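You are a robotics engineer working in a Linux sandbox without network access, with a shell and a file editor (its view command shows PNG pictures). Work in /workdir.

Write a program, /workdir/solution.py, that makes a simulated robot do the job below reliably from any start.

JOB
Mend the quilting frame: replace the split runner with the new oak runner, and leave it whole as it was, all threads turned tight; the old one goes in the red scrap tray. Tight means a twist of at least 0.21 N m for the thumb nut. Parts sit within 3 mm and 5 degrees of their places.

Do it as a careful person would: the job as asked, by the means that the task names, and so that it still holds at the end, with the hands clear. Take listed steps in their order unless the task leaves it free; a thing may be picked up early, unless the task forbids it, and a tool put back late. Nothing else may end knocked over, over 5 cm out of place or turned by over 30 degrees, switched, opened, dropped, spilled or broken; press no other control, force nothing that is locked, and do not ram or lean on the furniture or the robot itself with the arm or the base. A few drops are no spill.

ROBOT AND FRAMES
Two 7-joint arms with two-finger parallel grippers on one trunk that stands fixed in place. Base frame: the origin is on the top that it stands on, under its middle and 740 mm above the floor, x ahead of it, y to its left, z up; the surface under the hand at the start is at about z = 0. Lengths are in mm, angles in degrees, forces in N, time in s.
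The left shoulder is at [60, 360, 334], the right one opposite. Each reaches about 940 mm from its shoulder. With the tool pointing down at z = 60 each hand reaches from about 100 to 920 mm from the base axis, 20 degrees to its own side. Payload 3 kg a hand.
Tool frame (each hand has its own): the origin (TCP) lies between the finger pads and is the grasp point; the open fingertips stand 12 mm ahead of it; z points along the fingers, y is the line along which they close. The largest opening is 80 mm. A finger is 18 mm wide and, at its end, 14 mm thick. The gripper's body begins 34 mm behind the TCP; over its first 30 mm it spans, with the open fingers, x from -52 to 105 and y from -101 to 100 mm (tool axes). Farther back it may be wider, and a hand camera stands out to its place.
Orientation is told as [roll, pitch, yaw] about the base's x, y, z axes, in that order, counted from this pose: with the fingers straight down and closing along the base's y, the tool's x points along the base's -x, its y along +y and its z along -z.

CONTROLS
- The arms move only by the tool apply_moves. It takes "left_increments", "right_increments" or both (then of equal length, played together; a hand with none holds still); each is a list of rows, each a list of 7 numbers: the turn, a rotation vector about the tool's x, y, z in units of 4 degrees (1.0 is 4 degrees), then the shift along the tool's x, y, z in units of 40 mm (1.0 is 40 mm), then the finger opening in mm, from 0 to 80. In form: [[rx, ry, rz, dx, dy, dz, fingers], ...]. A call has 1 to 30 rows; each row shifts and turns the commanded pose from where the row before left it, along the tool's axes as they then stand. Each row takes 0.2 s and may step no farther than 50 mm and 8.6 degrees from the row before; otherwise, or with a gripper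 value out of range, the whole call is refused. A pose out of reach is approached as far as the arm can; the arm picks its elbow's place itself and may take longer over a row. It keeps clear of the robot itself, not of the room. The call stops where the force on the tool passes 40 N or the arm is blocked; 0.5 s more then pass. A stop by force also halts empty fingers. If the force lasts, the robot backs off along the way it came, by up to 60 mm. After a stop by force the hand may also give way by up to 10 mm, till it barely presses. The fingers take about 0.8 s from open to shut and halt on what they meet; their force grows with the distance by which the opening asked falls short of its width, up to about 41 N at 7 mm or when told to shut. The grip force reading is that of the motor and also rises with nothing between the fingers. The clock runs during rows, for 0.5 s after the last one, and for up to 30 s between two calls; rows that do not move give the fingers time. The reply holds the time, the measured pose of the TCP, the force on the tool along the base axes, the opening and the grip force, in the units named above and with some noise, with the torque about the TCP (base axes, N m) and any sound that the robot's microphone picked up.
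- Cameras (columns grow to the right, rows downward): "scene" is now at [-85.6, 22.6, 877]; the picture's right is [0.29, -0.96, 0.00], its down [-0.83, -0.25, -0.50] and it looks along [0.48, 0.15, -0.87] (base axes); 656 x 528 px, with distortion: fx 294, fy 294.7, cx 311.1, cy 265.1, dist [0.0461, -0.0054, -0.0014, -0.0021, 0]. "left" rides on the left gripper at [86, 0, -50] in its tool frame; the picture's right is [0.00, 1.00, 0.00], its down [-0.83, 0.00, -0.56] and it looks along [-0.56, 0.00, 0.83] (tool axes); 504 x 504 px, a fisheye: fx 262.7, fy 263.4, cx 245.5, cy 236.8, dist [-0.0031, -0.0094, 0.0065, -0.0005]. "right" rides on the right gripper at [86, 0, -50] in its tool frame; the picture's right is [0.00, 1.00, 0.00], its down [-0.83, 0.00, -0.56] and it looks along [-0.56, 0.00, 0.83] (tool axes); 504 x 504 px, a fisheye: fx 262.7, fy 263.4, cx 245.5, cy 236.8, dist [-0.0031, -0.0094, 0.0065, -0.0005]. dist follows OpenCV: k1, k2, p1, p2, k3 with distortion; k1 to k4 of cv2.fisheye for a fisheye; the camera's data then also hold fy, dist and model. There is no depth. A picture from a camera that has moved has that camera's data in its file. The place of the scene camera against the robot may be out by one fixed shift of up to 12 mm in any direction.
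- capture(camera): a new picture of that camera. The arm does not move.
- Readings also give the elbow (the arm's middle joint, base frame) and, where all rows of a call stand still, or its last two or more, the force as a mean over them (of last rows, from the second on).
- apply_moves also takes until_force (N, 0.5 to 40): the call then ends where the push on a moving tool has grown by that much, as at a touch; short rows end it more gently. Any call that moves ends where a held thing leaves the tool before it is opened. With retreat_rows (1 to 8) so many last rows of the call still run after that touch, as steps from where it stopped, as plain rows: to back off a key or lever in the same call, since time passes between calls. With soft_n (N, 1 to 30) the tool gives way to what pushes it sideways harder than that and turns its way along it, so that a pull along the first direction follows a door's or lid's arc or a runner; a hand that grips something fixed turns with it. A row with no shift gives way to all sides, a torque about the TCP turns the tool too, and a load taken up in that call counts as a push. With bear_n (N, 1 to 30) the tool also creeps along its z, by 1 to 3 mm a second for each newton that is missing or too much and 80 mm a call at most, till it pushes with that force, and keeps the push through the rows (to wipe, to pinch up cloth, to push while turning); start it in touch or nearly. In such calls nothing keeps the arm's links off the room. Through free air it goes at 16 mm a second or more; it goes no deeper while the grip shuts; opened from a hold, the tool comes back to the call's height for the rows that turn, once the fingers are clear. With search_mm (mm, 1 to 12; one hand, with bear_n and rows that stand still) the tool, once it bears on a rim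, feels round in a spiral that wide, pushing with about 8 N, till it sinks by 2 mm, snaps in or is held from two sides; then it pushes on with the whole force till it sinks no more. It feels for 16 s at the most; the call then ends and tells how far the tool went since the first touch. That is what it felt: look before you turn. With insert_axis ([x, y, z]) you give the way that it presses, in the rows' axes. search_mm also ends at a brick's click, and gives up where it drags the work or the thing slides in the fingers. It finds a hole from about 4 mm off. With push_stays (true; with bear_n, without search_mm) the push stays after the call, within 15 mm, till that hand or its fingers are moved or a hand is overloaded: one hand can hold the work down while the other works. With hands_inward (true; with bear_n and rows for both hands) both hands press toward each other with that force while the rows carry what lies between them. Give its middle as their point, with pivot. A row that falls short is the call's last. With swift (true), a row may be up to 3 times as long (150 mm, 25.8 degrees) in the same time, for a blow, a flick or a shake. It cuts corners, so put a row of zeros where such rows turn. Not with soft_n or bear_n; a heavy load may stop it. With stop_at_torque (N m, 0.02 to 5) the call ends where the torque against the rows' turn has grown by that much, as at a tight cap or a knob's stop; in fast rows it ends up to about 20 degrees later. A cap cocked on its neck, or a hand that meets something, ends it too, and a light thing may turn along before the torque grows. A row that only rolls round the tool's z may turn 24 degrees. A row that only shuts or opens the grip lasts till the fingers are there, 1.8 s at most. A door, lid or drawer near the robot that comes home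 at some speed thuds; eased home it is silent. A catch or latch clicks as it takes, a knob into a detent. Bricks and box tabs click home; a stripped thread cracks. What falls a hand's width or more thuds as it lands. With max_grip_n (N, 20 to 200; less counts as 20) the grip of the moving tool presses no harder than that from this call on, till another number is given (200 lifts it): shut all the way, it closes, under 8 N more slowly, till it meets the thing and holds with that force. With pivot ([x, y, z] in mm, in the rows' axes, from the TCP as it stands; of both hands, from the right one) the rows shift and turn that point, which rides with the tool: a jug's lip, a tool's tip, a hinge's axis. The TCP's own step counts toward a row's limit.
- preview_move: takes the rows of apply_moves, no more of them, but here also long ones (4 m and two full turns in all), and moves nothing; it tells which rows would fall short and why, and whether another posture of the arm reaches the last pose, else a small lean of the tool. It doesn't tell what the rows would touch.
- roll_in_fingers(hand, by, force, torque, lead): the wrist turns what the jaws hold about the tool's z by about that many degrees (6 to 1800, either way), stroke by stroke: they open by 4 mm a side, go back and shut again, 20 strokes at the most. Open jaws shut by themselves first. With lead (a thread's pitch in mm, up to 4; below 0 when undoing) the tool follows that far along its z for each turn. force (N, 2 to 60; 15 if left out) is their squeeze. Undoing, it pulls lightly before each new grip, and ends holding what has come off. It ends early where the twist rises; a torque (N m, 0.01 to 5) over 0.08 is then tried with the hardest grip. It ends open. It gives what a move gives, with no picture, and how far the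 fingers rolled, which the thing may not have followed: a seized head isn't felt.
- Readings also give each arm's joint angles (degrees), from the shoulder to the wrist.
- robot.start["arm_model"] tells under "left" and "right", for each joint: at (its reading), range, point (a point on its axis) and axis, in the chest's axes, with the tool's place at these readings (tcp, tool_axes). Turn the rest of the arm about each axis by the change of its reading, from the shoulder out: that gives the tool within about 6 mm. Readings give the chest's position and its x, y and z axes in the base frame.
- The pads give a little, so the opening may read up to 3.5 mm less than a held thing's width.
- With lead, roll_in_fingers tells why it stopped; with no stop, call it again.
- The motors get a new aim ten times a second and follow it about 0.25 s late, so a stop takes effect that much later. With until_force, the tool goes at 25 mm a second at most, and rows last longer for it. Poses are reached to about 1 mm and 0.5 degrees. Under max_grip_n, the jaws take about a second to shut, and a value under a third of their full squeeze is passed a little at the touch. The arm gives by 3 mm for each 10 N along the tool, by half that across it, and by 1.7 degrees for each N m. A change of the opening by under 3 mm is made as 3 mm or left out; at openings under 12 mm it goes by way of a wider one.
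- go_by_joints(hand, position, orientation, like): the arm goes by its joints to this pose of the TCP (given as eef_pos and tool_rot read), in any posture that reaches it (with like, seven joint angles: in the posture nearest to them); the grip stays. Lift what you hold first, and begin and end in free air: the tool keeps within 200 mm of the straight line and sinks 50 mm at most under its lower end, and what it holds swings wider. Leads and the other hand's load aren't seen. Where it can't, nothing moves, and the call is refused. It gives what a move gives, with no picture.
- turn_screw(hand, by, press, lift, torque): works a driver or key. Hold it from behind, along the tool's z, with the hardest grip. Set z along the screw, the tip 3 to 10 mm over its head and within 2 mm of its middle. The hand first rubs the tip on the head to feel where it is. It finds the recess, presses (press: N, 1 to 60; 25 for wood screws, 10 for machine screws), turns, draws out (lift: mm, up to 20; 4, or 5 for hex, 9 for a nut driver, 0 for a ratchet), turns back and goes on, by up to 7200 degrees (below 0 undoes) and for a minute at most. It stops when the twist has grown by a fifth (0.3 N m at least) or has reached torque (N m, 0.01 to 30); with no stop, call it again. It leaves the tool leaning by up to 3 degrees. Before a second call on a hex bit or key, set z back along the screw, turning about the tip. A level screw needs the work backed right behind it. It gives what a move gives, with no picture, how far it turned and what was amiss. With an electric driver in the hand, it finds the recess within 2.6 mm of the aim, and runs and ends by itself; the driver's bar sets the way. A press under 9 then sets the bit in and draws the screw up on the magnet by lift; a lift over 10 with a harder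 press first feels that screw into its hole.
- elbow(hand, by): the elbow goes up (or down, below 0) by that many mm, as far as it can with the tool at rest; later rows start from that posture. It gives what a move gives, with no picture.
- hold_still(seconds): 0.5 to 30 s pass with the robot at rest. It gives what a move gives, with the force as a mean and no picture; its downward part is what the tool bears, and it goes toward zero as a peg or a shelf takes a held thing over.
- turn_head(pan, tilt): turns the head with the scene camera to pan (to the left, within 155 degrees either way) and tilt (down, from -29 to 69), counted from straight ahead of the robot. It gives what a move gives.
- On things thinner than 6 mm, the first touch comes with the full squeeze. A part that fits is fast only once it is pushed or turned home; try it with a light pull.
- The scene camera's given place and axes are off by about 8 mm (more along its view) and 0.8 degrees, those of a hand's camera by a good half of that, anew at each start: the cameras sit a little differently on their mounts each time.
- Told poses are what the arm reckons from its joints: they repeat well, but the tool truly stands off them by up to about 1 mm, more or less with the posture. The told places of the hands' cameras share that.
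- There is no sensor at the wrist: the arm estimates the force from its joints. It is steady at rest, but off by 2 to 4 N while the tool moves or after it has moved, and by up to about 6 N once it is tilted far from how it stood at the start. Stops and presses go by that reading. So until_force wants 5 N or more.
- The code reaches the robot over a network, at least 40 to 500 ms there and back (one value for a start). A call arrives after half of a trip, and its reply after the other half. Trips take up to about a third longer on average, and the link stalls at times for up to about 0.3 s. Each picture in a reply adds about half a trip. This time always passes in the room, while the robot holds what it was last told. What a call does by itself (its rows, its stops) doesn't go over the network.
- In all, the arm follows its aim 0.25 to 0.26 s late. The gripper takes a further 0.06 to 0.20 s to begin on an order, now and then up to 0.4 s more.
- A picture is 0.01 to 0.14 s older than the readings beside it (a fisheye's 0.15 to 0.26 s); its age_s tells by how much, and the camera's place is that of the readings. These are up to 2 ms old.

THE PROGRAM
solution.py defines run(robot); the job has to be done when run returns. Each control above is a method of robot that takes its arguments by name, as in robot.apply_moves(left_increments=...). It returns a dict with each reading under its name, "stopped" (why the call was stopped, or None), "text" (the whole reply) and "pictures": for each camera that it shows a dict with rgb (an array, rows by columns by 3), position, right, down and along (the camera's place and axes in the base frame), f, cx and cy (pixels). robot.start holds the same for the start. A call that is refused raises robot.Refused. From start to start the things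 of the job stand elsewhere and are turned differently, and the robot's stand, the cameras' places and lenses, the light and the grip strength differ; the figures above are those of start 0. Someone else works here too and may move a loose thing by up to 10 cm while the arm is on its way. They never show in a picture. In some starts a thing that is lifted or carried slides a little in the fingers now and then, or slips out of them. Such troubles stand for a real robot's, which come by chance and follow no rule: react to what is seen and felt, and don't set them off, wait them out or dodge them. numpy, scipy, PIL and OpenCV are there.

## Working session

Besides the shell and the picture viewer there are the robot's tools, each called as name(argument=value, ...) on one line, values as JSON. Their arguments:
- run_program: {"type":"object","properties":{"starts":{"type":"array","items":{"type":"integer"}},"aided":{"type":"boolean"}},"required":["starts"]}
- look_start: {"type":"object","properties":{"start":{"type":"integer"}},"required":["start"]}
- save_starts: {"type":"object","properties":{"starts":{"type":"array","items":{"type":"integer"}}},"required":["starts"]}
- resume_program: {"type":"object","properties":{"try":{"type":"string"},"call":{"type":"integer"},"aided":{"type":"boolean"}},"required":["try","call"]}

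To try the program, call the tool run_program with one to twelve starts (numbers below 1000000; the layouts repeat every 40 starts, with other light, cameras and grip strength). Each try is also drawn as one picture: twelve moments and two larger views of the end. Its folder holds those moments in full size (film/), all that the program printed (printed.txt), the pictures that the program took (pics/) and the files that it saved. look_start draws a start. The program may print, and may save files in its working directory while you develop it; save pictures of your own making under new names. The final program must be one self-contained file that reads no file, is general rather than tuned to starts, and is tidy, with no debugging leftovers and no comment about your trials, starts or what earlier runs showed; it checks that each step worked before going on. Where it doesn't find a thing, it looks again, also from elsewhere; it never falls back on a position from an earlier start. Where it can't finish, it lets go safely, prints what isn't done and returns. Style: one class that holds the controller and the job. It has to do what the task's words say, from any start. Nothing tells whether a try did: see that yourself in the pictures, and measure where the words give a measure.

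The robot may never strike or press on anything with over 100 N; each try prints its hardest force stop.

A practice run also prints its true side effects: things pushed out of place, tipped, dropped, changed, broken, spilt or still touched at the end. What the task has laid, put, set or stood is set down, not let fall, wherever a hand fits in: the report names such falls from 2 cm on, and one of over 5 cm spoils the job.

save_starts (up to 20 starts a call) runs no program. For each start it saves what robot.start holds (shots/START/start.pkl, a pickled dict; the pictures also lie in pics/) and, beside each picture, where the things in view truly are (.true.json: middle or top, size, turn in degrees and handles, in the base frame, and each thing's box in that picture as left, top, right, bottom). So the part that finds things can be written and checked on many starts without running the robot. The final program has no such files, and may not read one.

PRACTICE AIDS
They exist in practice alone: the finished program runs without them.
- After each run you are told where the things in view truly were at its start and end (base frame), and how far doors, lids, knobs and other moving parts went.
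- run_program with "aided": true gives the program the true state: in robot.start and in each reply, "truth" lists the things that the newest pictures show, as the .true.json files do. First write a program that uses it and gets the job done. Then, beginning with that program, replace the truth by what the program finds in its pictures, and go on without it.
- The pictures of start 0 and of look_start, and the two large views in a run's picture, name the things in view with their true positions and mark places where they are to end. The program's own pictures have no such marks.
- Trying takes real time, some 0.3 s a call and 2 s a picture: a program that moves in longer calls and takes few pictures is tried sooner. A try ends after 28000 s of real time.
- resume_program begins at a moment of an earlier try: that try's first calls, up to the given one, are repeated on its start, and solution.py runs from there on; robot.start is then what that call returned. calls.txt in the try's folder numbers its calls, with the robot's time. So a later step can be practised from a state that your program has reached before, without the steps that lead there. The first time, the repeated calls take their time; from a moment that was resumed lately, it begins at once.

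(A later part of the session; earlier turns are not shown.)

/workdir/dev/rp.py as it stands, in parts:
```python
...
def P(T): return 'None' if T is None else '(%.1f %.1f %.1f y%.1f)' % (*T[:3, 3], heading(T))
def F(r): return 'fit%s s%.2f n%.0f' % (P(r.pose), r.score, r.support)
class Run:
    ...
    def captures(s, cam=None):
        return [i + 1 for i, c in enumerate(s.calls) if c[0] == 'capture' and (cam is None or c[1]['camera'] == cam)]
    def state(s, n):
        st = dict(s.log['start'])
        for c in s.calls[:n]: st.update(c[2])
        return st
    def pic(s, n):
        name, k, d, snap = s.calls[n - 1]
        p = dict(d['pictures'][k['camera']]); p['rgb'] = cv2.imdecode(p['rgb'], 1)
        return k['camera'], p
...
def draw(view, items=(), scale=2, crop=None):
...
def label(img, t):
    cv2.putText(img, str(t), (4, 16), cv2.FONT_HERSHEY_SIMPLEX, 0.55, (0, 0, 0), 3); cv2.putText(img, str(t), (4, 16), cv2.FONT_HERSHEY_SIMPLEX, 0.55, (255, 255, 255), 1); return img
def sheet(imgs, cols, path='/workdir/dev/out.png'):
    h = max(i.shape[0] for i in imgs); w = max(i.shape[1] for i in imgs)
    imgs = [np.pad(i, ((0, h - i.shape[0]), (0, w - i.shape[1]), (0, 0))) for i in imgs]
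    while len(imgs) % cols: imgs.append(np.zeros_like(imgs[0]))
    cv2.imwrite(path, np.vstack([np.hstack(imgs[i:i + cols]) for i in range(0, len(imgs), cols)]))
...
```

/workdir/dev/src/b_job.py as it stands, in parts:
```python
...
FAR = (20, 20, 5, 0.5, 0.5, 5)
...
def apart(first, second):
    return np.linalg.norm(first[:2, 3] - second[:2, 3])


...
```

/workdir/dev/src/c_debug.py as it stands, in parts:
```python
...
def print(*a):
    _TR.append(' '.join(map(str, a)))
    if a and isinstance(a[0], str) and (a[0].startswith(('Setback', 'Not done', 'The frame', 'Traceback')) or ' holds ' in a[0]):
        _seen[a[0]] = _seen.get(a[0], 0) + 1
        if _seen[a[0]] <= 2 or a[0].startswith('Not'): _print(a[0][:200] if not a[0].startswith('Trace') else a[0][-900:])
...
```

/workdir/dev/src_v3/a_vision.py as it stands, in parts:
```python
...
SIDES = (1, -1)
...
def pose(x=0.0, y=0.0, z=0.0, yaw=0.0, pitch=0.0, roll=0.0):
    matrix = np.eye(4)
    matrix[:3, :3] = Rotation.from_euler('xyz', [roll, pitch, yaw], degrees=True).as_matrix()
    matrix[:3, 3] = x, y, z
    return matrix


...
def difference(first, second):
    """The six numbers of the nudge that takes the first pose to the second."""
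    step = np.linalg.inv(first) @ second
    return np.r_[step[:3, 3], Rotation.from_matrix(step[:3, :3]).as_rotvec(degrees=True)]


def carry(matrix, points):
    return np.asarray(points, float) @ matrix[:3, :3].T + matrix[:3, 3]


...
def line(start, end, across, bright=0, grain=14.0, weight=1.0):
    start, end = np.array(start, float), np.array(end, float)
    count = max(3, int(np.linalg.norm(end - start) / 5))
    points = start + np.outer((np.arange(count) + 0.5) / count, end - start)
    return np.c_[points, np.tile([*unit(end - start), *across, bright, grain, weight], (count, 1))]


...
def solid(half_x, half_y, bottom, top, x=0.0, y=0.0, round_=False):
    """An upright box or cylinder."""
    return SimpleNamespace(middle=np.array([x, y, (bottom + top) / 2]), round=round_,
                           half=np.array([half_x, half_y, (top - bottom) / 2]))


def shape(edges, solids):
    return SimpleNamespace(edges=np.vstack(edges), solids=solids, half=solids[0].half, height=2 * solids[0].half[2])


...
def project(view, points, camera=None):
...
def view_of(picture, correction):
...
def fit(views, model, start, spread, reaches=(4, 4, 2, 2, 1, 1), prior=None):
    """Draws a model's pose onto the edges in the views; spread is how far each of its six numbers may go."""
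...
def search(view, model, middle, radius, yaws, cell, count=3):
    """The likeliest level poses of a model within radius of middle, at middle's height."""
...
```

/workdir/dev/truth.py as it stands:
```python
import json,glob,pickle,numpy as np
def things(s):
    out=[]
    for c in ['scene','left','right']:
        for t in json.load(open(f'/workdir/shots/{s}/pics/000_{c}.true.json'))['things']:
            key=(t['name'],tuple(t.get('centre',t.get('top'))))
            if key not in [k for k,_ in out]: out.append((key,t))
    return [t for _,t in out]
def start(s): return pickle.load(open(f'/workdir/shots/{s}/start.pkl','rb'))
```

```bash
cd /workdir/dev; cat > t2.py <<'E'
from rp import *
from truth import things,start
ims=[]
for s in (34,0,27,16,19,8):
    T=things(s); L=[t for t in T if 'leaflet' in t['name']][0]
    st=start(s); view=view_of(st['pictures']['scene'],np.zeros(6))
    W=pose(*L['centre'][:2],0,L['yaw'])
    img=cv2.resize(view.lens['rgb'],None,fx=3,fy=3,interpolation=cv2.INTER_CUBIC)[...,::-1].copy()
    for x in (-210,210):
        for y in (-96.5,96.5):
            for z in (0,265):
                u,v=project(view,carry(W,[[x,y,z]]))[0]
                cv2.circle(img,(int(u*3+1),int(v*3+1)),3,(0,255,0) if z else (255,0,255),-1)
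    l,t,r,b=L['box']; cx,cy=(l+r)//2*3,(t+b)//2*3
    ims.append(label(img[max(0,cy-280):cy+280,max(0,cx-300):cx+300].copy(),s))
sheet(ims,3)
E
python3 t2.py
```

```text
(no output)
```

View /workdir/dev/out.png

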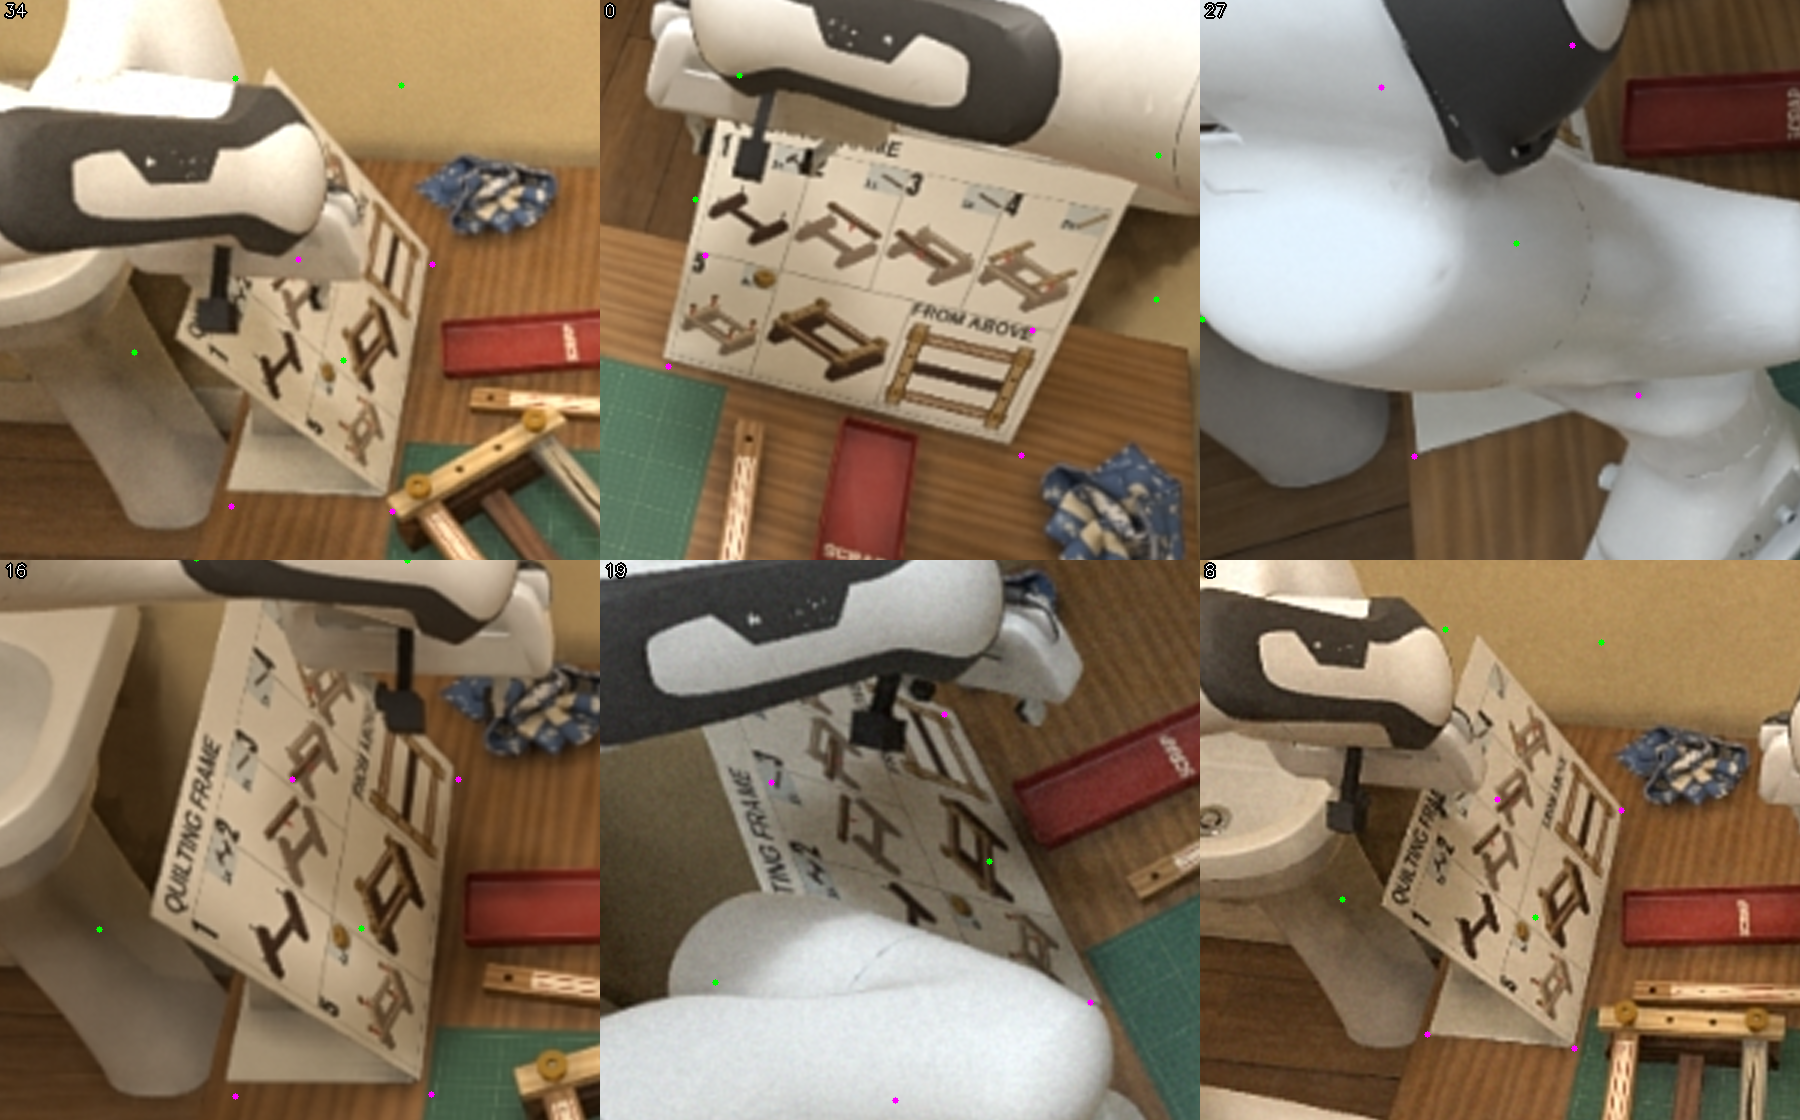

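```bash
cd /workdir/dev; cat > surv.py <<'E'
from rp import *
import os,pickle
from truth import things
out={}
for d in sorted(glob.glob('/workdir/runs/0*')):
    name=os.path.basename(d)
    if name[:3] not in ('009','010','012'): continue
    try: R=Run(name)
    except Exception as e: continue
    c=R.captures('scene')
    if len(c)<2: continue
    n=c[1]; cam,p=R.pic(n); st=R.state(n); st.pop('pictures',None)
    nxt=[k for k in R.captures() if k>n]
    corr=R.calls[nxt[0]-1][3]['corr']['scene'] if nxt else np.zeros(6)
    out[int(name.split('start')[1])]=dict(pic=p,state=st,corr=corr,run=name,n=n)
pickle.dump(out,open('surveys.pkl','wb')); print(sorted(out))
ims=[]
for s in (44,47,57,59,61,65,67,56,74,48,58,77):
    if s in out: ims.append(label(out[s]['pic']['rgb'][:400,:520,::-1].copy(),s))
sheet(ims,4)
E
python3 surv.py
```

```text
[40, 41, 42, 43, 44, 45, 47, 48, 49, 51, 52, 53, 54, 55, 56, 57, 58, 59, 60, 61, 62, 63, 64, 65, 66, 67, 68, 69, 70, 71, 72, 73, 74, 75, 76, 77]
```

View /workdir/dev/out.png

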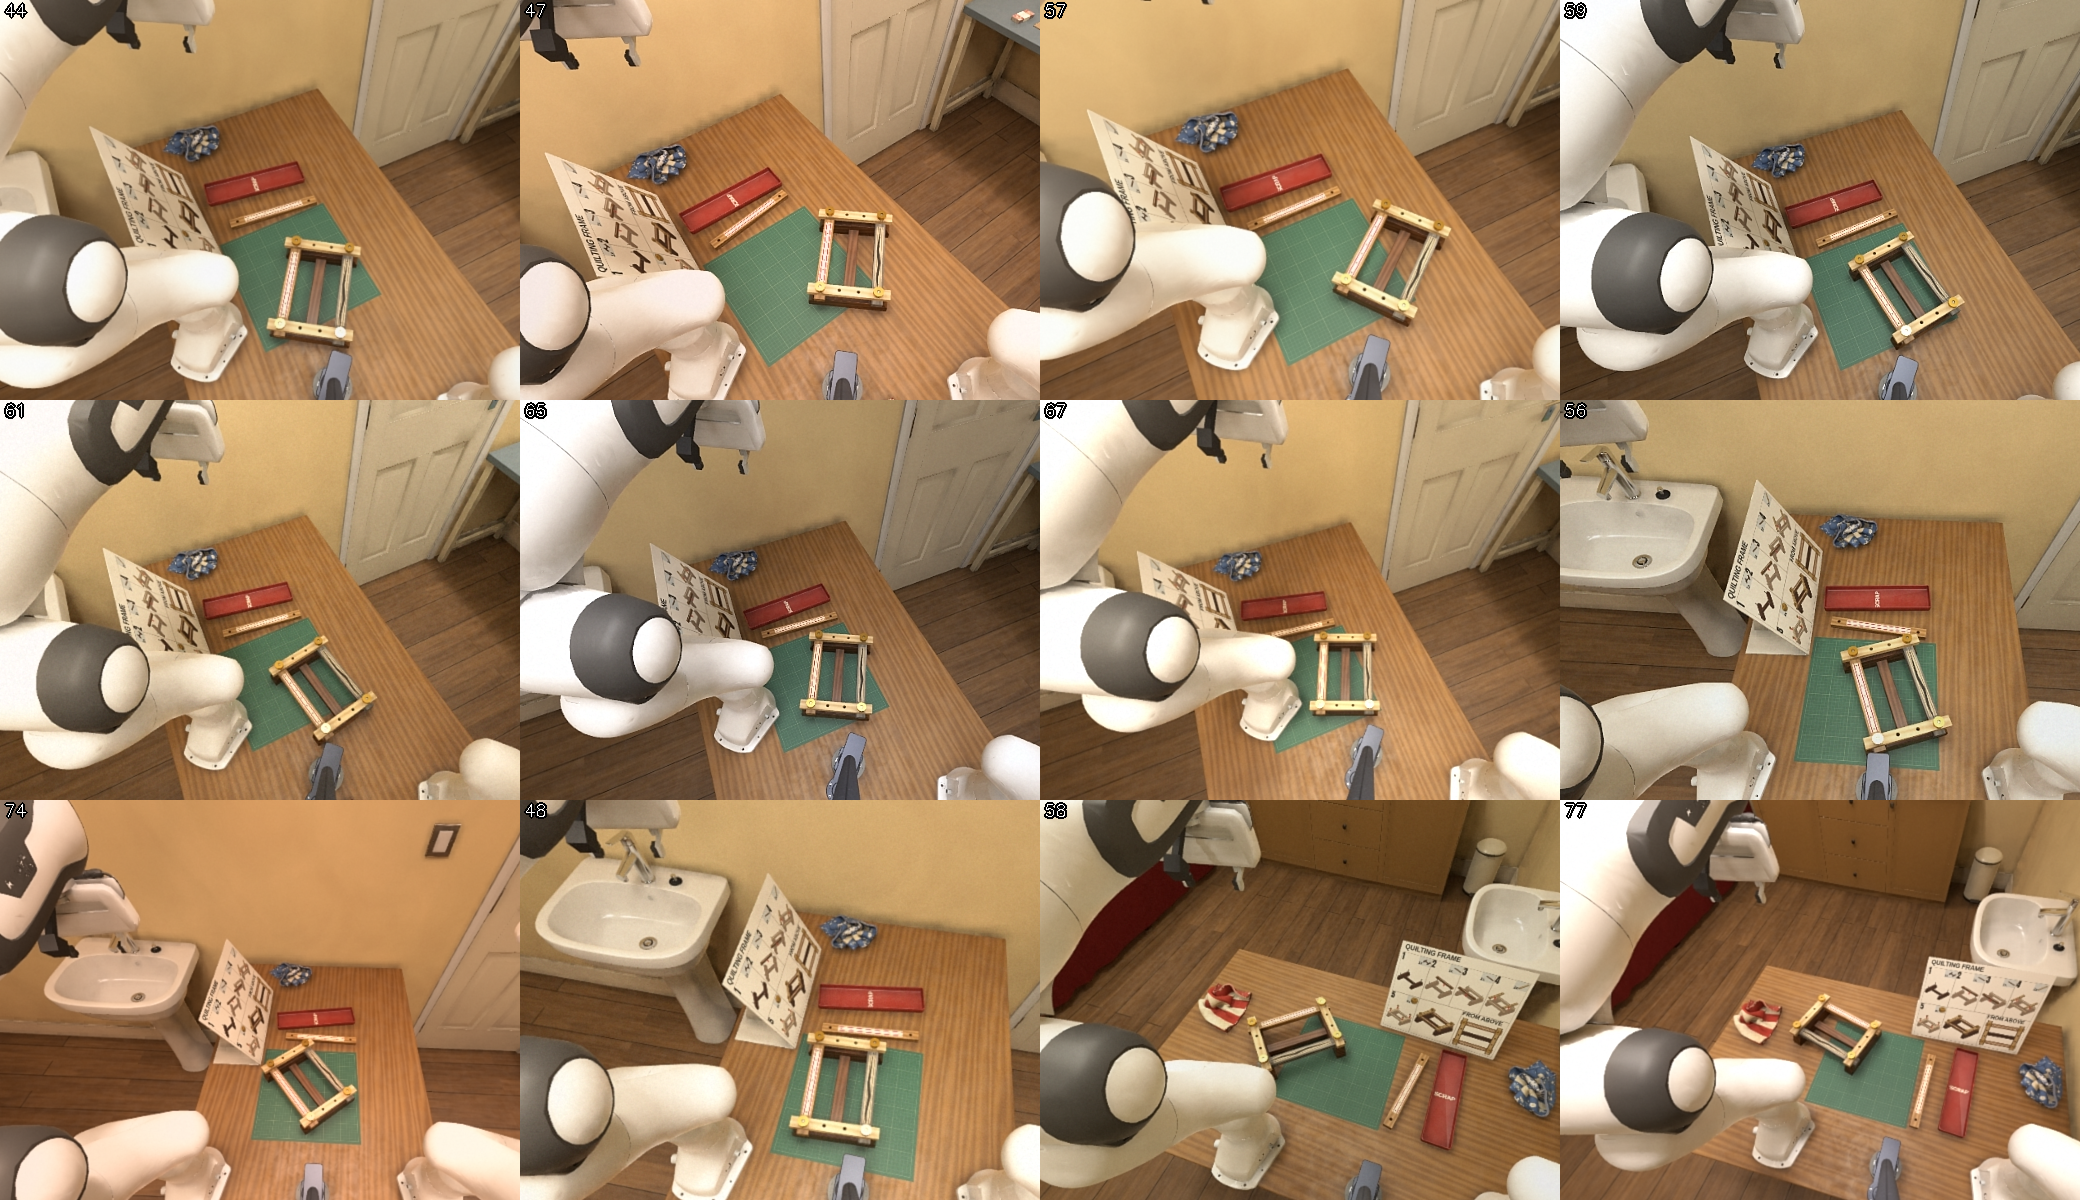

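```bash
cd /workdir/dev; cp -r src src_v4; cat > t3.py <<'E'
from rp import *
from truth import things
import time
S=pickle.load(open('surveys.pkl','rb'))
lo,hi=np.array([210,-96.5,2]),np.array([210,38.5,265])
m=np.array([-1,1,1])
LEAF=shape([line(lo*m,lo,[0,1,0],1,20.),line(hi*m,hi,[0,-1,0],0,20.)]+[line(lo*[s,1,1],hi*[s,1,1],[-s,0,0],0,20.,0.39) for s in SIDES],[solid(210,96.5,0,1)])
model=[(LEAF,np.eye(4))]
ims=[]
for s in sorted(S):
    d=S[s]; view=view_of(d['pic'],d['corr']); L=[t for t in things(s%40) if 'leaflet' in t['name']][0]
    W=pose(*L['centre'][:2],0,L['yaw']); t0=time.time()
    starts=search(view,model,np.array([400,200,0.]),600,np.arange(-180,180,2.),6.,6)
    res=[fit([view],model,st@pose(x),FAR,(10,10,5)) for st in starts for x in range(-120,121,20)]
    res.sort(key=lambda r:-r.score)
    b=res[0]; o=[r for r in res if apart(r.pose,b.pose)>40]
    tr=fit([view],model,W,FAR,(10,10,5))
    print(s,F(b),difference(W,b.pose)[[0,1,2,5]],'| 2nd %.2f'%o[0].score,'| true %.2f'%tr.score,difference(W,tr.pose)[[0,1,2,5]],'%.1fs'%(time.time()-t0),flush=True)
    if s in (44,67,74,58,57,65): ims.append(label(draw(view,[(model,b.pose),(model,W)],1),s))
sheet(ims,3)
E
python3 t3.py
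```

```text
40 fit(525.7 51.7 -3.9 y2.9) s0.65 n126 [-163.02 -156.14   -3.89   93.88] | 2nd 0.61 | true 0.74 [ 0.4   1.53  1.72 -0.11] 1.4s
41 fit(689.7 34.2 -4.1 y-89.7) s0.74 n162 [  35.84 -296.24   -4.14  -88.73] | 2nd 0.73 | true 0.69 [-13.15  -6.03   6.19   0.31] 1.4s
42 fit(756.2 433.6 0.0 y-175.5) s0.73 n124 [ 112.38   98.98    0.01 -179.52] | 2nd 0.72 | true 0.64 [-3.36  2.11 -7.42  0.52] 1.3s
43 fit(155.7 560.4 -0.1 y103.3) s0.61 n93 [-540.33  228.98   -0.09  104.27] | 2nd 0.58 | true 0.66 [-0.36  5.72 -9.34  0.02] 1.3s
44 fit(337.4 660.5 -4.1 y47.6) s0.58 n124 [46.61  0.55 -4.15  0.61] | 2nd 0.56 | true 0.56 [-3.45  0.03 -0.28  0.54] 1.5s
45 fit(200.0 360.4 0.0 y98.4) s0.44 n75 [-487.91 -394.23    0.03 -169.62] | 2nd 0.44 | true 0.71 [-0.2  -1.73  3.83  0.24] 1.4s
47 fit(416.4 371.6 -1.5 y134.9) s0.67 n145 [-100.35 -260.07   -1.5    92.85] | 2nd 0.65 | true 0.53 [-1.3   0.48 -2.8   0.52] 1.3s
48 fit(583.3 330.6 -7.4 y0.9) s0.63 n137 [-2.66  1.7  -7.44 -0.07] | 2nd 0.58 | true 0.63 [-2.51  1.76 -7.71 -0.08] 1.0s
49 fit(156.1 572.4 0.0 y103.7) s0.58 n88 [-526.59  206.21    0.04  107.72] | 2nd 0.56 | true 0.68 [-13.6   -5.26   7.5   -0.19] 0.9s
51 fit(658.8 345.0 -9.6 y-0.0) s0.63 n136 [ 8.76  3.01 -9.57 -0.05] | 2nd 0.61 | true 0.59 [-5.15 -0.21 -0.91 -0.16] 1.0s
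52 fit(128.3 689.2 -0.0 y103.9) s0.81 n62 [-500.32  395.1    -0.02   99.9 ] | 2nd 0.77 | true 0.64 [-5.2   0.57 -7.84 -0.37] 0.9s
53 fit(109.0 695.1 0.2 y104.7) s0.72 n60 [-552.99  376.09    0.2   104.65] | 2nd 0.72 | true 0.67 [-11.07  -3.81   7.89   0.13] 0.9s
54 fit(547.0 50.6 -0.7 y97.9) s0.65 n141 [-133.29 -264.89   -0.68   95.86] | 2nd 0.63 | true 0.62 [-6.21 -0.38  0.62  0.4 ] 1.0s
55 fit(128.5 689.3 -0.0 y103.8) s0.75 n62 [-509.61  393.48   -0.01  100.77] | 2nd 0.72 | true 0.60 [-6.41 -1.33 -3.28 -0.32] 0.9s
56 fit(148.6 582.9 0.0 y104.1) s0.64 n87 [-422.23  268.83    0.03  102.07] | 2nd 0.62 | true 0.63 [-1.68  2.2  -6.97 -0.36] 0.9s
57 fit(362.5 219.5 -0.9 y135.1) s0.58 n113 [-218.63 -370.28   -0.92   89.13] | 2nd 0.51 | true 0.40 [-18.32  -1.82   1.47  -0.05] 1.0s
58 fit(658.5 -102.5 21.4 y-92.6) s0.90 n195 [  4.23 -14.27  21.37   0.38] | 2nd 0.76 | true 0.73 [ 1.36 -1.8   6.65  0.84] 0.9s
59 fit(355.7 668.2 -4.9 y44.5) s0.63 n132 [89.72  1.21 -4.88  0.51] | 2nd 0.55 | true 0.51 [-2.56  0.45 -2.56  0.02] 0.9s
60 fit(686.2 -113.1 2.9 y-89.9) s0.74 n161 [ 1.13 -1.81  2.92  0.11] | 2nd 0.65 | true 0.74 [ 1.12 -1.78  2.88  0.12] 0.9s
61 fit(377.6 442.6 -1.3 y125.5) s0.66 n143 [ -74.33 -229.01   -1.34   81.46] | 2nd 0.66 | true 0.46 [-5.95 -0.25 -2.37 -0.24] 1.0s
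62 fit(151.1 569.0 -0.0 y104.3) s0.54 n91 [-515.86  215.31   -0.02  107.25] | 2nd 0.54 | true 0.72 [-7.31 -1.09  6.02  0.35] 0.9s
63 fit(676.0 412.8 -0.0 y-179.2) s0.71 n121 [ 16.62  92.55  -0.01 179.8 ] | 2nd 0.70 | true 0.58 [-3.69  0.32 -1.69 -0.17] 1.0s
64 fit(776.0 432.7 0.0 y-176.7) s0.76 n129 [ 109.38   99.06    0.   -179.73] | 2nd 0.76 | true 0.67 [-3.01  0.63 -5.42  0.22] 1.0s
65 fit(337.3 252.7 -0.9 y130.6) s0.63 n122 [-188.06 -343.75   -0.93   88.61] | 2nd 0.60 | true 0.39 [-14.46   0.03  -3.47   0.47] 1.0s
66 fit(669.4 321.4 -7.1 y0.5) s0.68 n148 [-5.64  2.35 -7.09  0.53] | 2nd 0.62 | true 0.68 [-4.55  2.47 -7.51  0.48] 0.9s
67 fit(309.0 -74.1 0.0 y45.1) s0.97 n165 [-438.48 -654.86    0.03    0.09] | 2nd 0.97 | true 0.27 [-7.54 -0.42  0.23  0.66] 1.0s
68 fit(157.6 578.9 0.1 y103.5) s0.64 n88 [-491.78  212.86    0.08  108.53] | 2nd 0.63 | true 0.63 [-2.44  2.48 -1.45  0.38] 0.9s
69 fit(153.7 559.9 -0.1 y104.0) s0.60 n92 [-504.43  228.73   -0.06  103.02] | 2nd 0.60 | true 0.67 [-2.6   2.78 -8.41 -0.1 ] 0.9s
70 fit(152.4 563.3 0.0 y104.2) s0.61 n94 [-530.78  198.74    0.02  108.19] | 2nd 0.60 | true 0.67 [ 0.07  5.31 -9.01 -0.01] 1.4s
71 fit(680.0 426.7 0.3 y-178.7) s0.74 n126 [  -6.45   88.79    0.31 -179.72] | 2nd 0.74 | true 0.67 [-12.53  -3.14   6.58   0.25] 0.9s
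72 fit(736.4 429.6 -0.1 y-175.8) s0.73 n124 [  95.45   97.2    -0.07 -179.82] | 2nd 0.73 | true 0.64 [-1.3   2.61 -5.67  0.18] 0.9s
73 fit(156.1 578.5 0.1 y103.7) s0.65 n87 [-507.9   265.42    0.05  101.69] | 2nd 0.65 | true 0.65 [-5.13  2.25 -7.17  0.4 ] 0.9s
74 fit(140.6 565.7 0.1 y105.4) s0.56 n90 [-526.36  239.67    0.09  105.38] | 2nd 0.54 | true 0.67 [-2.53  3.85 -7.72  0.25] 0.9s
75 fit(679.7 333.2 -10.2 y-1.5) s0.65 n142 [ -1.39   3.18 -10.2    0.48] | 2nd 0.53 | true 0.70 [-8.27 -3.11  6.81  0.33] 1.0s
76 fit(667.2 329.2 -7.2 y2.6) s0.66 n143 [-5.64  4.41 -7.2   0.59] | 2nd 0.65 | true 0.64 [-3.63  4.4  -7.26  0.6 ] 1.0s
77 fit(772.9 -67.9 -0.7 y-179.2) s0.72 n139 [-113.25  141.9    -0.66  -91.22] | 2nd 0.69 | true 0.74 [-3.98  1.68  1.65  0.39] 1.1s
```

```bash
cd /workdir/dev; cat > t4.py <<'E'
from rp import *
S=pickle.load(open('surveys.pkl','rb'))
ims=[]
for s in (44,67,74,58,57,65,41,53):
    d=S[s]; view=view_of(d['pic'],d['corr'])
    level=np.log(view.image[...,2]+10)
    disc=cv2.getStructuringElement(cv2.MORPH_ELLIPSE,(15,15))
    closed=cv2.morphologyEx(level,cv2.MORPH_CLOSE,disc)
    closed=cv2.morphologyEx(closed,cv2.MORPH_OPEN,cv2.getStructuringElement(cv2.MORPH_ELLIPSE,(21,21)))
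    ink=(closed-level).clip(0)
    a=np.clip(np.exp(closed),0,255).astype(np.uint8); b=np.clip(ink*300,0,255).astype(np.uint8)
    ims+=[label(cv2.cvtColor(np.hstack([a[:400,:520],b[:400,:520]]),cv2.COLOR_GRAY2BGR),s)]
sheet(ims,2)
E
python3 t4.py
```

```text
(no output)
```

View /workdir/dev/out.png

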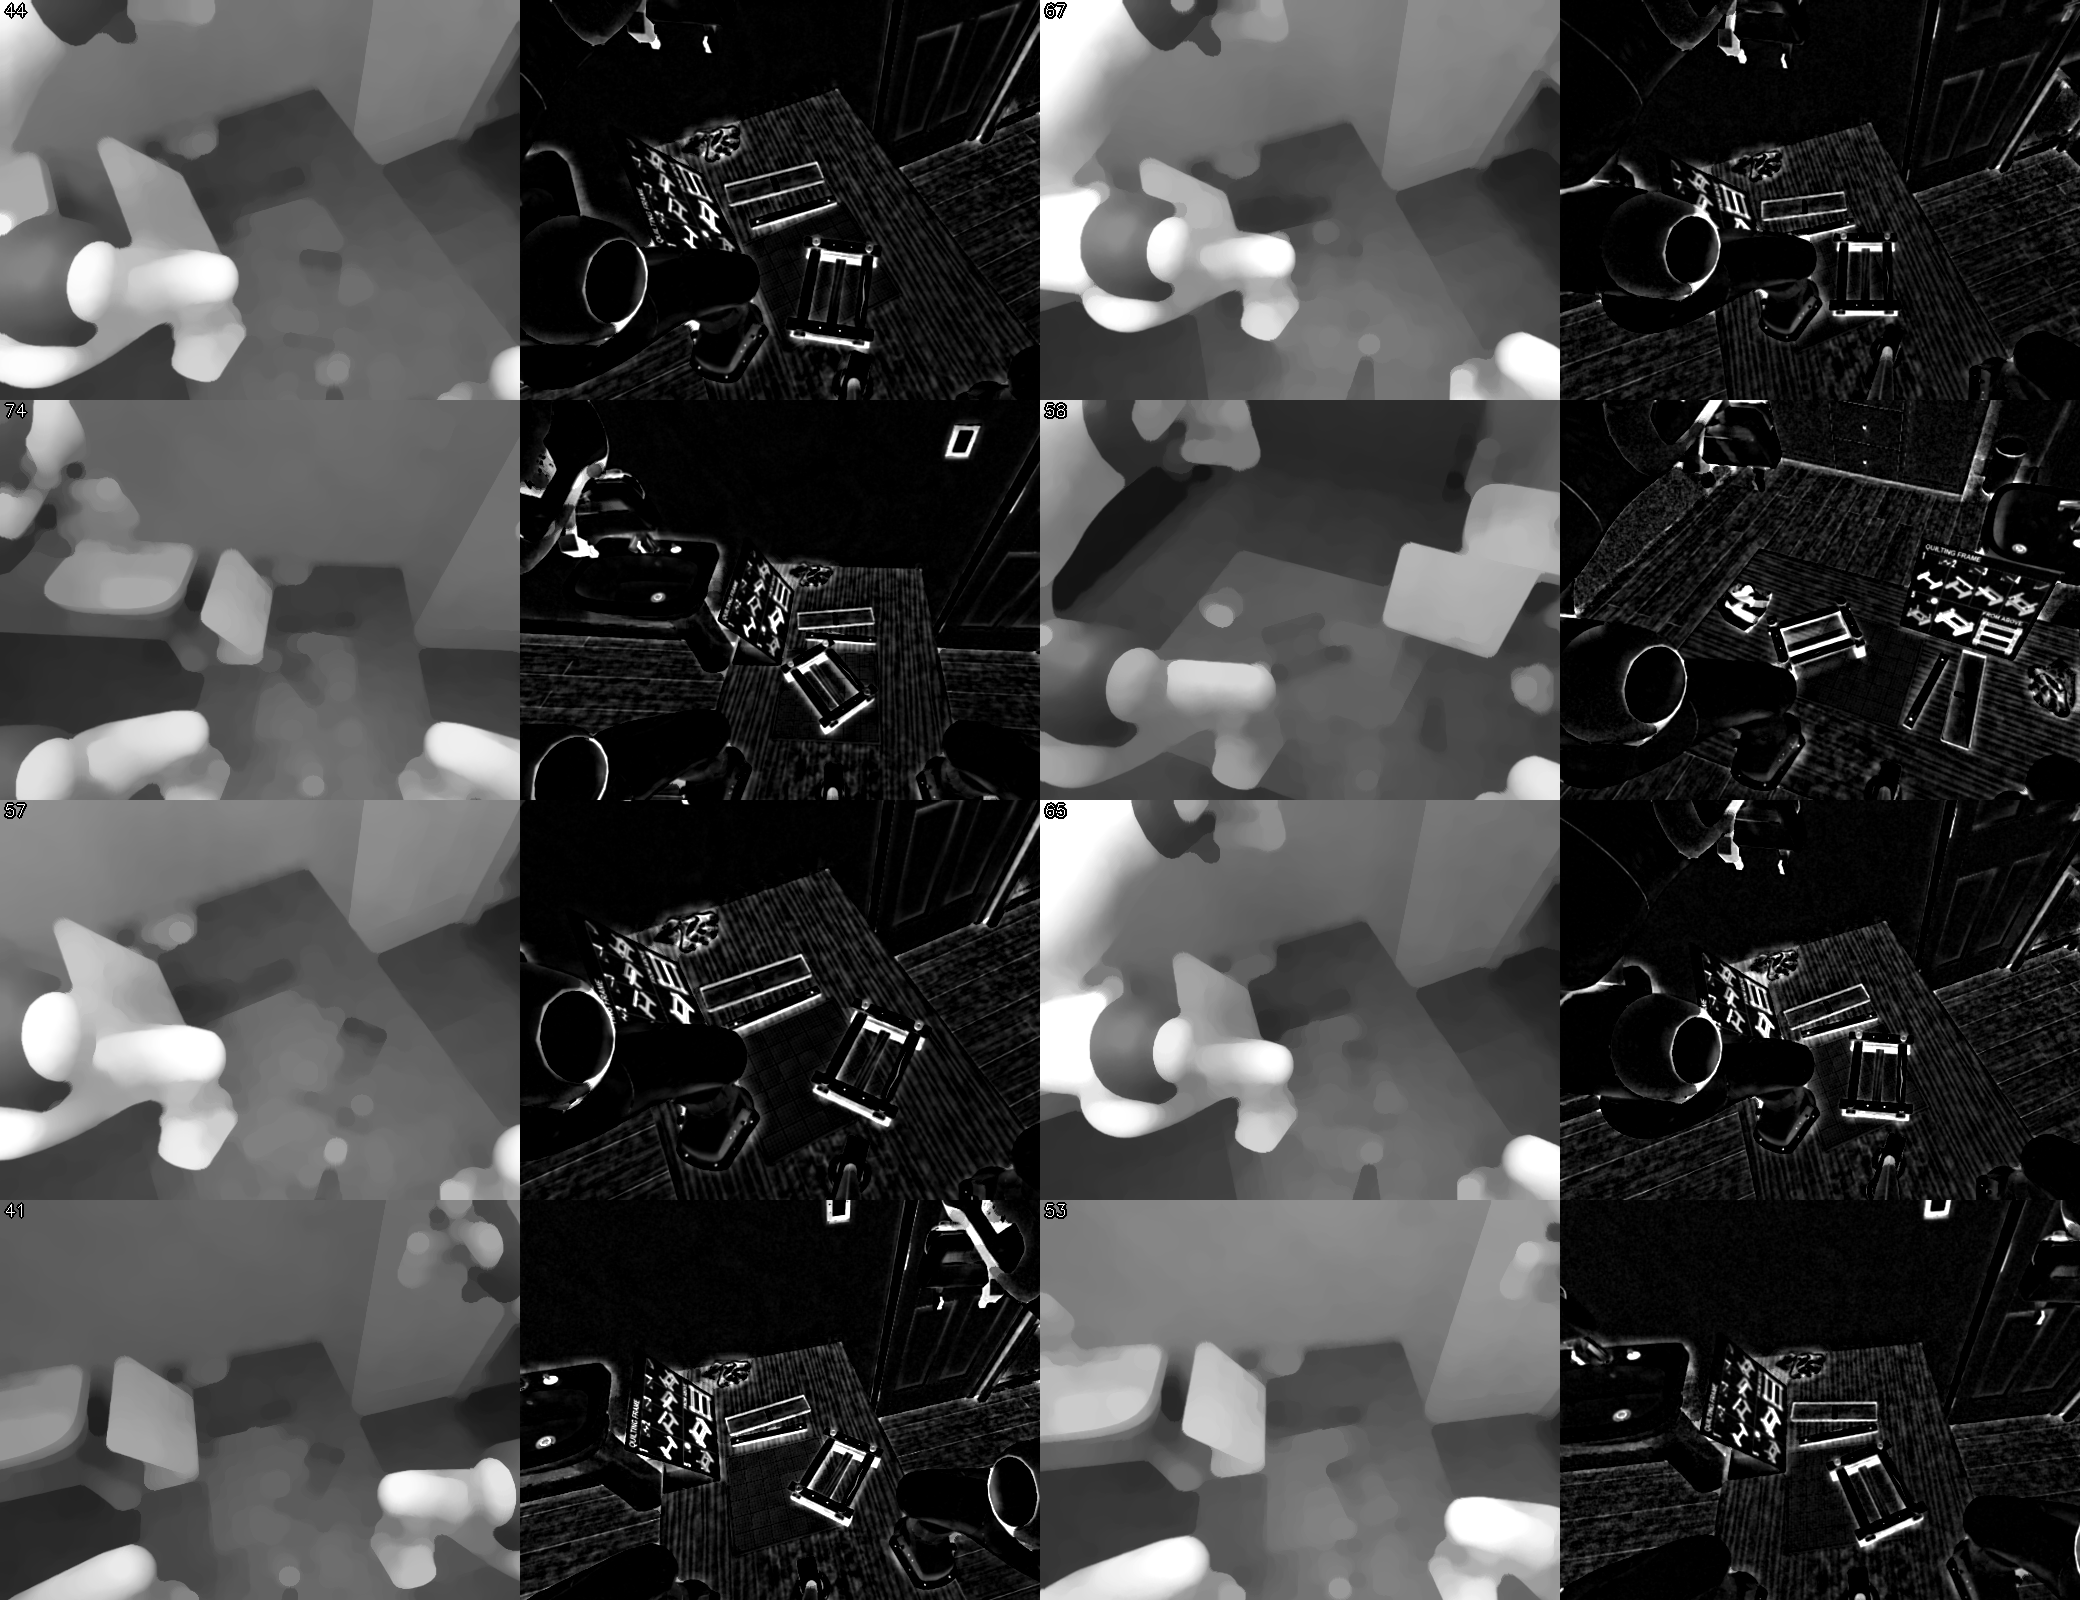

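```bash
cd /workdir/dev; cat > t3.py <<'E'
from rp import *
from truth import things
import time
S=pickle.load(open('surveys.pkl','rb'))
BW,BD,BH,BF=420.,float(sys.argv[1]),265.,-96.5
def on_board(u,v):
    u,v=np.broadcast_arrays(u,v)
    return np.stack([u.ravel(),BF+BD*v.ravel()/297,BH*v.ravel()/297],-1)
def disc(n): return cv2.getStructuringElement(cv2.MORPH_ELLIPSE,(n,n))
def find_board(view):
    level=np.log(view.image[...,2]+10)
    paper=cv2.morphologyEx(level,cv2.MORPH_CLOSE,disc(15))
    ground=cv2.morphologyEx(paper,cv2.MORPH_OPEN,disc(21))
    ink=cv2.GaussianBlur((ground-level).clip(0,.5)*(ground-np.median(ground)).clip(0,.5),(0,0),4)
    inside=on_board(*np.meshgrid(np.linspace(-180,180,7),np.linspace(30,260,5)))
    def rim(by):
        u,v=np.linspace(-190,190,9),np.linspace(20,277,7)
        return np.vstack([on_board(u,-by),on_board(u,297+by),on_board(-210-by,v),on_board(210+by,v)])
    def read(image,places,points):
        c,s=np.cos(np.radians(places[:,2:])),np.sin(np.radians(places[:,2:]))
        x,y,z=points.T
        world=np.stack([places[:,:1]+c*x-s*y,places[:,1:2]+s*x+c*y,z+0*c],-1)
        return cv2.remap(image,project(view,world).astype(np.float32),None,cv2.INTER_LINEAR,borderMode=cv2.BORDER_REPLICATE)
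    places=np.array(list(product(range(-200,1001,40),range(-600,801,40),range(0,360,15))),float)
    eye=view.camera[:2,3]-places[:,:2]
    places=places[eye[:,0]*np.sin(np.radians(places[:,2]))>eye[:,1]*np.cos(np.radians(places[:,2]))-200]
    for step in (40,20,10,5,2.5):
        contrast=(read(paper,places,rim(-step-5))-read(paper,places,rim(step+5))).clip(0,.3).mean(1)
        printed=read(ink,places,inside).clip(0,.08).mean(1)
        score=(contrast*printed)/.3/.08
        order=np.argsort(-score); best=places[order[:60]]
        places=np.unique((best[:,None]+np.array(list(product((-1,0,1),repeat=3)))*[step/2,step/2,step*3/16]).reshape(-1,3),axis=0)
    return pose(*best[0,:2],0,best[0,2]),score.max(),contrast[order[0]],printed[order[0]]
LEAF=shape([line(*on_board([-210,210],v),[0,1,0]) for v in (0,297)]+[line(*on_board(u,[0,297]),[0,1,0]) for u in (-210,210)],[solid(210,96.5,-5,-4)])
model=[(LEAF,np.eye(4))]
ims=[]
for s in sorted(S):
    d=S[s]; view=view_of(d['pic'],d['corr']); L=[t for t in things(s%40) if 'leaflet' in t['name']][0]
    W=pose(*L['centre'][:2],0,L['yaw']); t0=time.time()
    b,sc,c,p=find_board(view)
    print(s,P(b),difference(W,b)[[0,1,5]],'%.2f %.2f %.3f'%(sc,c,p),'%.1fs'%(time.time()-t0),flush=True)
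    if s in (44,67,74,58,57,65): ims.append(label(draw(view,[(model,b),(model,W)],1),s))
sheet(ims,3)
E
python3 t3.py 135
```

```text
40 (690.0 -112.5 0.0 y-91.9) [-1.69 10.97 -0.88] 0.62 0.25 0.059 0.3s
41 (657.5 335.0 0.0 y-0.9) [-1.57  3.97  0.06] 0.64 0.25 0.061 0.2s
42 (647.5 327.5 0.0 y4.7) [-3.46  0.74  0.69] 0.46 0.18 0.060 0.2s
43 (690.0 332.5 0.0 y-0.9) [-2.18 10.46  0.06] 0.60 0.23 0.064 0.2s
44 (307.5 652.5 0.0 y48.8) [20.4  16.98  1.75] 0.30 0.13 0.053 0.2s
45 (580.0 -137.5 0.0 y-93.8) [-3.6   2.88 -1.75] 0.64 0.25 0.061 0.2s
47 (320.0 657.5 0.0 y44.1) [19.29 16.94  2.06] 0.31 0.14 0.052 0.2s
48 (585.0 337.5 0.0 y0.9) [-0.85  8.52 -0.06] 0.49 0.20 0.058 0.2s
49 (660.0 335.0 0.0 y-4.7) [-7.33  4.5  -0.69] 0.52 0.20 0.061 0.2s
51 (650.0 350.0 0.0 y0.0) [0. 8. 0.] 0.59 0.24 0.060 0.2s
52 (652.5 337.5 0.0 y3.7) [-1.97  7.66 -0.25] 0.49 0.20 0.058 0.3s
53 (662.5 327.5 0.0 y0.9) [0.5  8.5  0.94] 0.47 0.19 0.059 0.3s
54 (672.5 330.0 0.0 y2.8) [1.85 9.94 0.81] 0.48 0.19 0.059 0.2s
55 (657.5 330.0 0.0 y2.8) [-0.13  7.02 -0.19] 0.53 0.20 0.062 0.2s
56 (580.0 337.5 0.0 y0.9) [ 0.3   8.49 -1.06] 0.51 0.20 0.062 0.2s
57 (245.0 645.0 0.0 y46.9) [5.83 9.8  0.87] 0.22 0.12 0.044 0.2s
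58 (677.5 -100.0 0.0 y-93.8) [ 0.76  4.55 -0.75] 0.66 0.25 0.062 0.2s
59 (295.0 632.5 0.0 y45.9) [21.26 17.7   1.94] 0.25 0.14 0.044 0.2s
60 (690.0 -110.0 0.0 y-90.9) [-2.    2.   -0.94] 0.65 0.25 0.061 0.2s
61 (272.5 685.0 0.0 y45.0) [18.42 18.36  1.  ] 0.32 0.14 0.055 0.2s
62 (657.5 335.0 0.0 y-2.8) [2.08 8.12 0.19] 0.61 0.25 0.059 0.2s
63 (665.0 330.0 0.0 y0.9) [ 4.17  9.93 -0.06] 0.52 0.21 0.058 0.3s
64 (677.5 340.0 0.0 y2.8) [ 6.12 11.7  -0.19] 0.46 0.18 0.062 0.2s
65 (242.5 647.5 0.0 y42.2) [ 5.69 13.04  0.19] 0.25 0.12 0.048 0.3s
66 (672.5 327.5 0.0 y0.0) [-2.5  8.5  0. ] 0.53 0.20 0.062 0.2s
67 (167.5 712.5 0.0 y52.5) [17.68  1.41  7.5 ] 0.25 0.13 0.044 0.2s
68 (632.5 332.5 0.0 y-4.7) [2.75 8.77 0.31] 0.63 0.25 0.060 0.2s
69 (662.5 347.5 0.0 y0.0) [ 0.63  7.49 -1.  ] 0.54 0.21 0.063 0.2s
70 (670.0 337.5 0.0 y-3.7) [1.33 9.62 0.25] 0.61 0.23 0.063 0.3s
71 (687.5 345.0 0.0 y1.9) [-0.38  7.01  0.87] 0.56 0.22 0.062 0.2s
72 (655.0 342.5 0.0 y3.7) [ 8.13 15.97 -0.25] 0.45 0.18 0.060 0.2s
73 (672.5 340.0 0.0 y1.9) [-0.19  9.01 -0.13] 0.53 0.20 0.062 0.2s
74 (670.0 335.0 0.0 y0.0) [3. 9. 0.] 0.54 0.22 0.059 0.2s
75 (685.0 337.5 0.0 y-1.9) [3.74 7.64 0.12] 0.61 0.25 0.059 0.2s
76 (677.5 337.5 0.0 y2.8) [ 4.93 12.34  0.81] 0.51 0.20 0.061 0.3s
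77 (637.5 -182.5 0.0 y-89.1) [-3.41  2.62 -1.06] 0.62 0.24 0.061 0.2s
```

```bash
cd /workdir/dev; python3 t3.py 150 | awk '{$2="";$3="";$4="";$5="";print}' | paste - - | column -t | cut -c1-130
```

```text
bash: column: command not found
```

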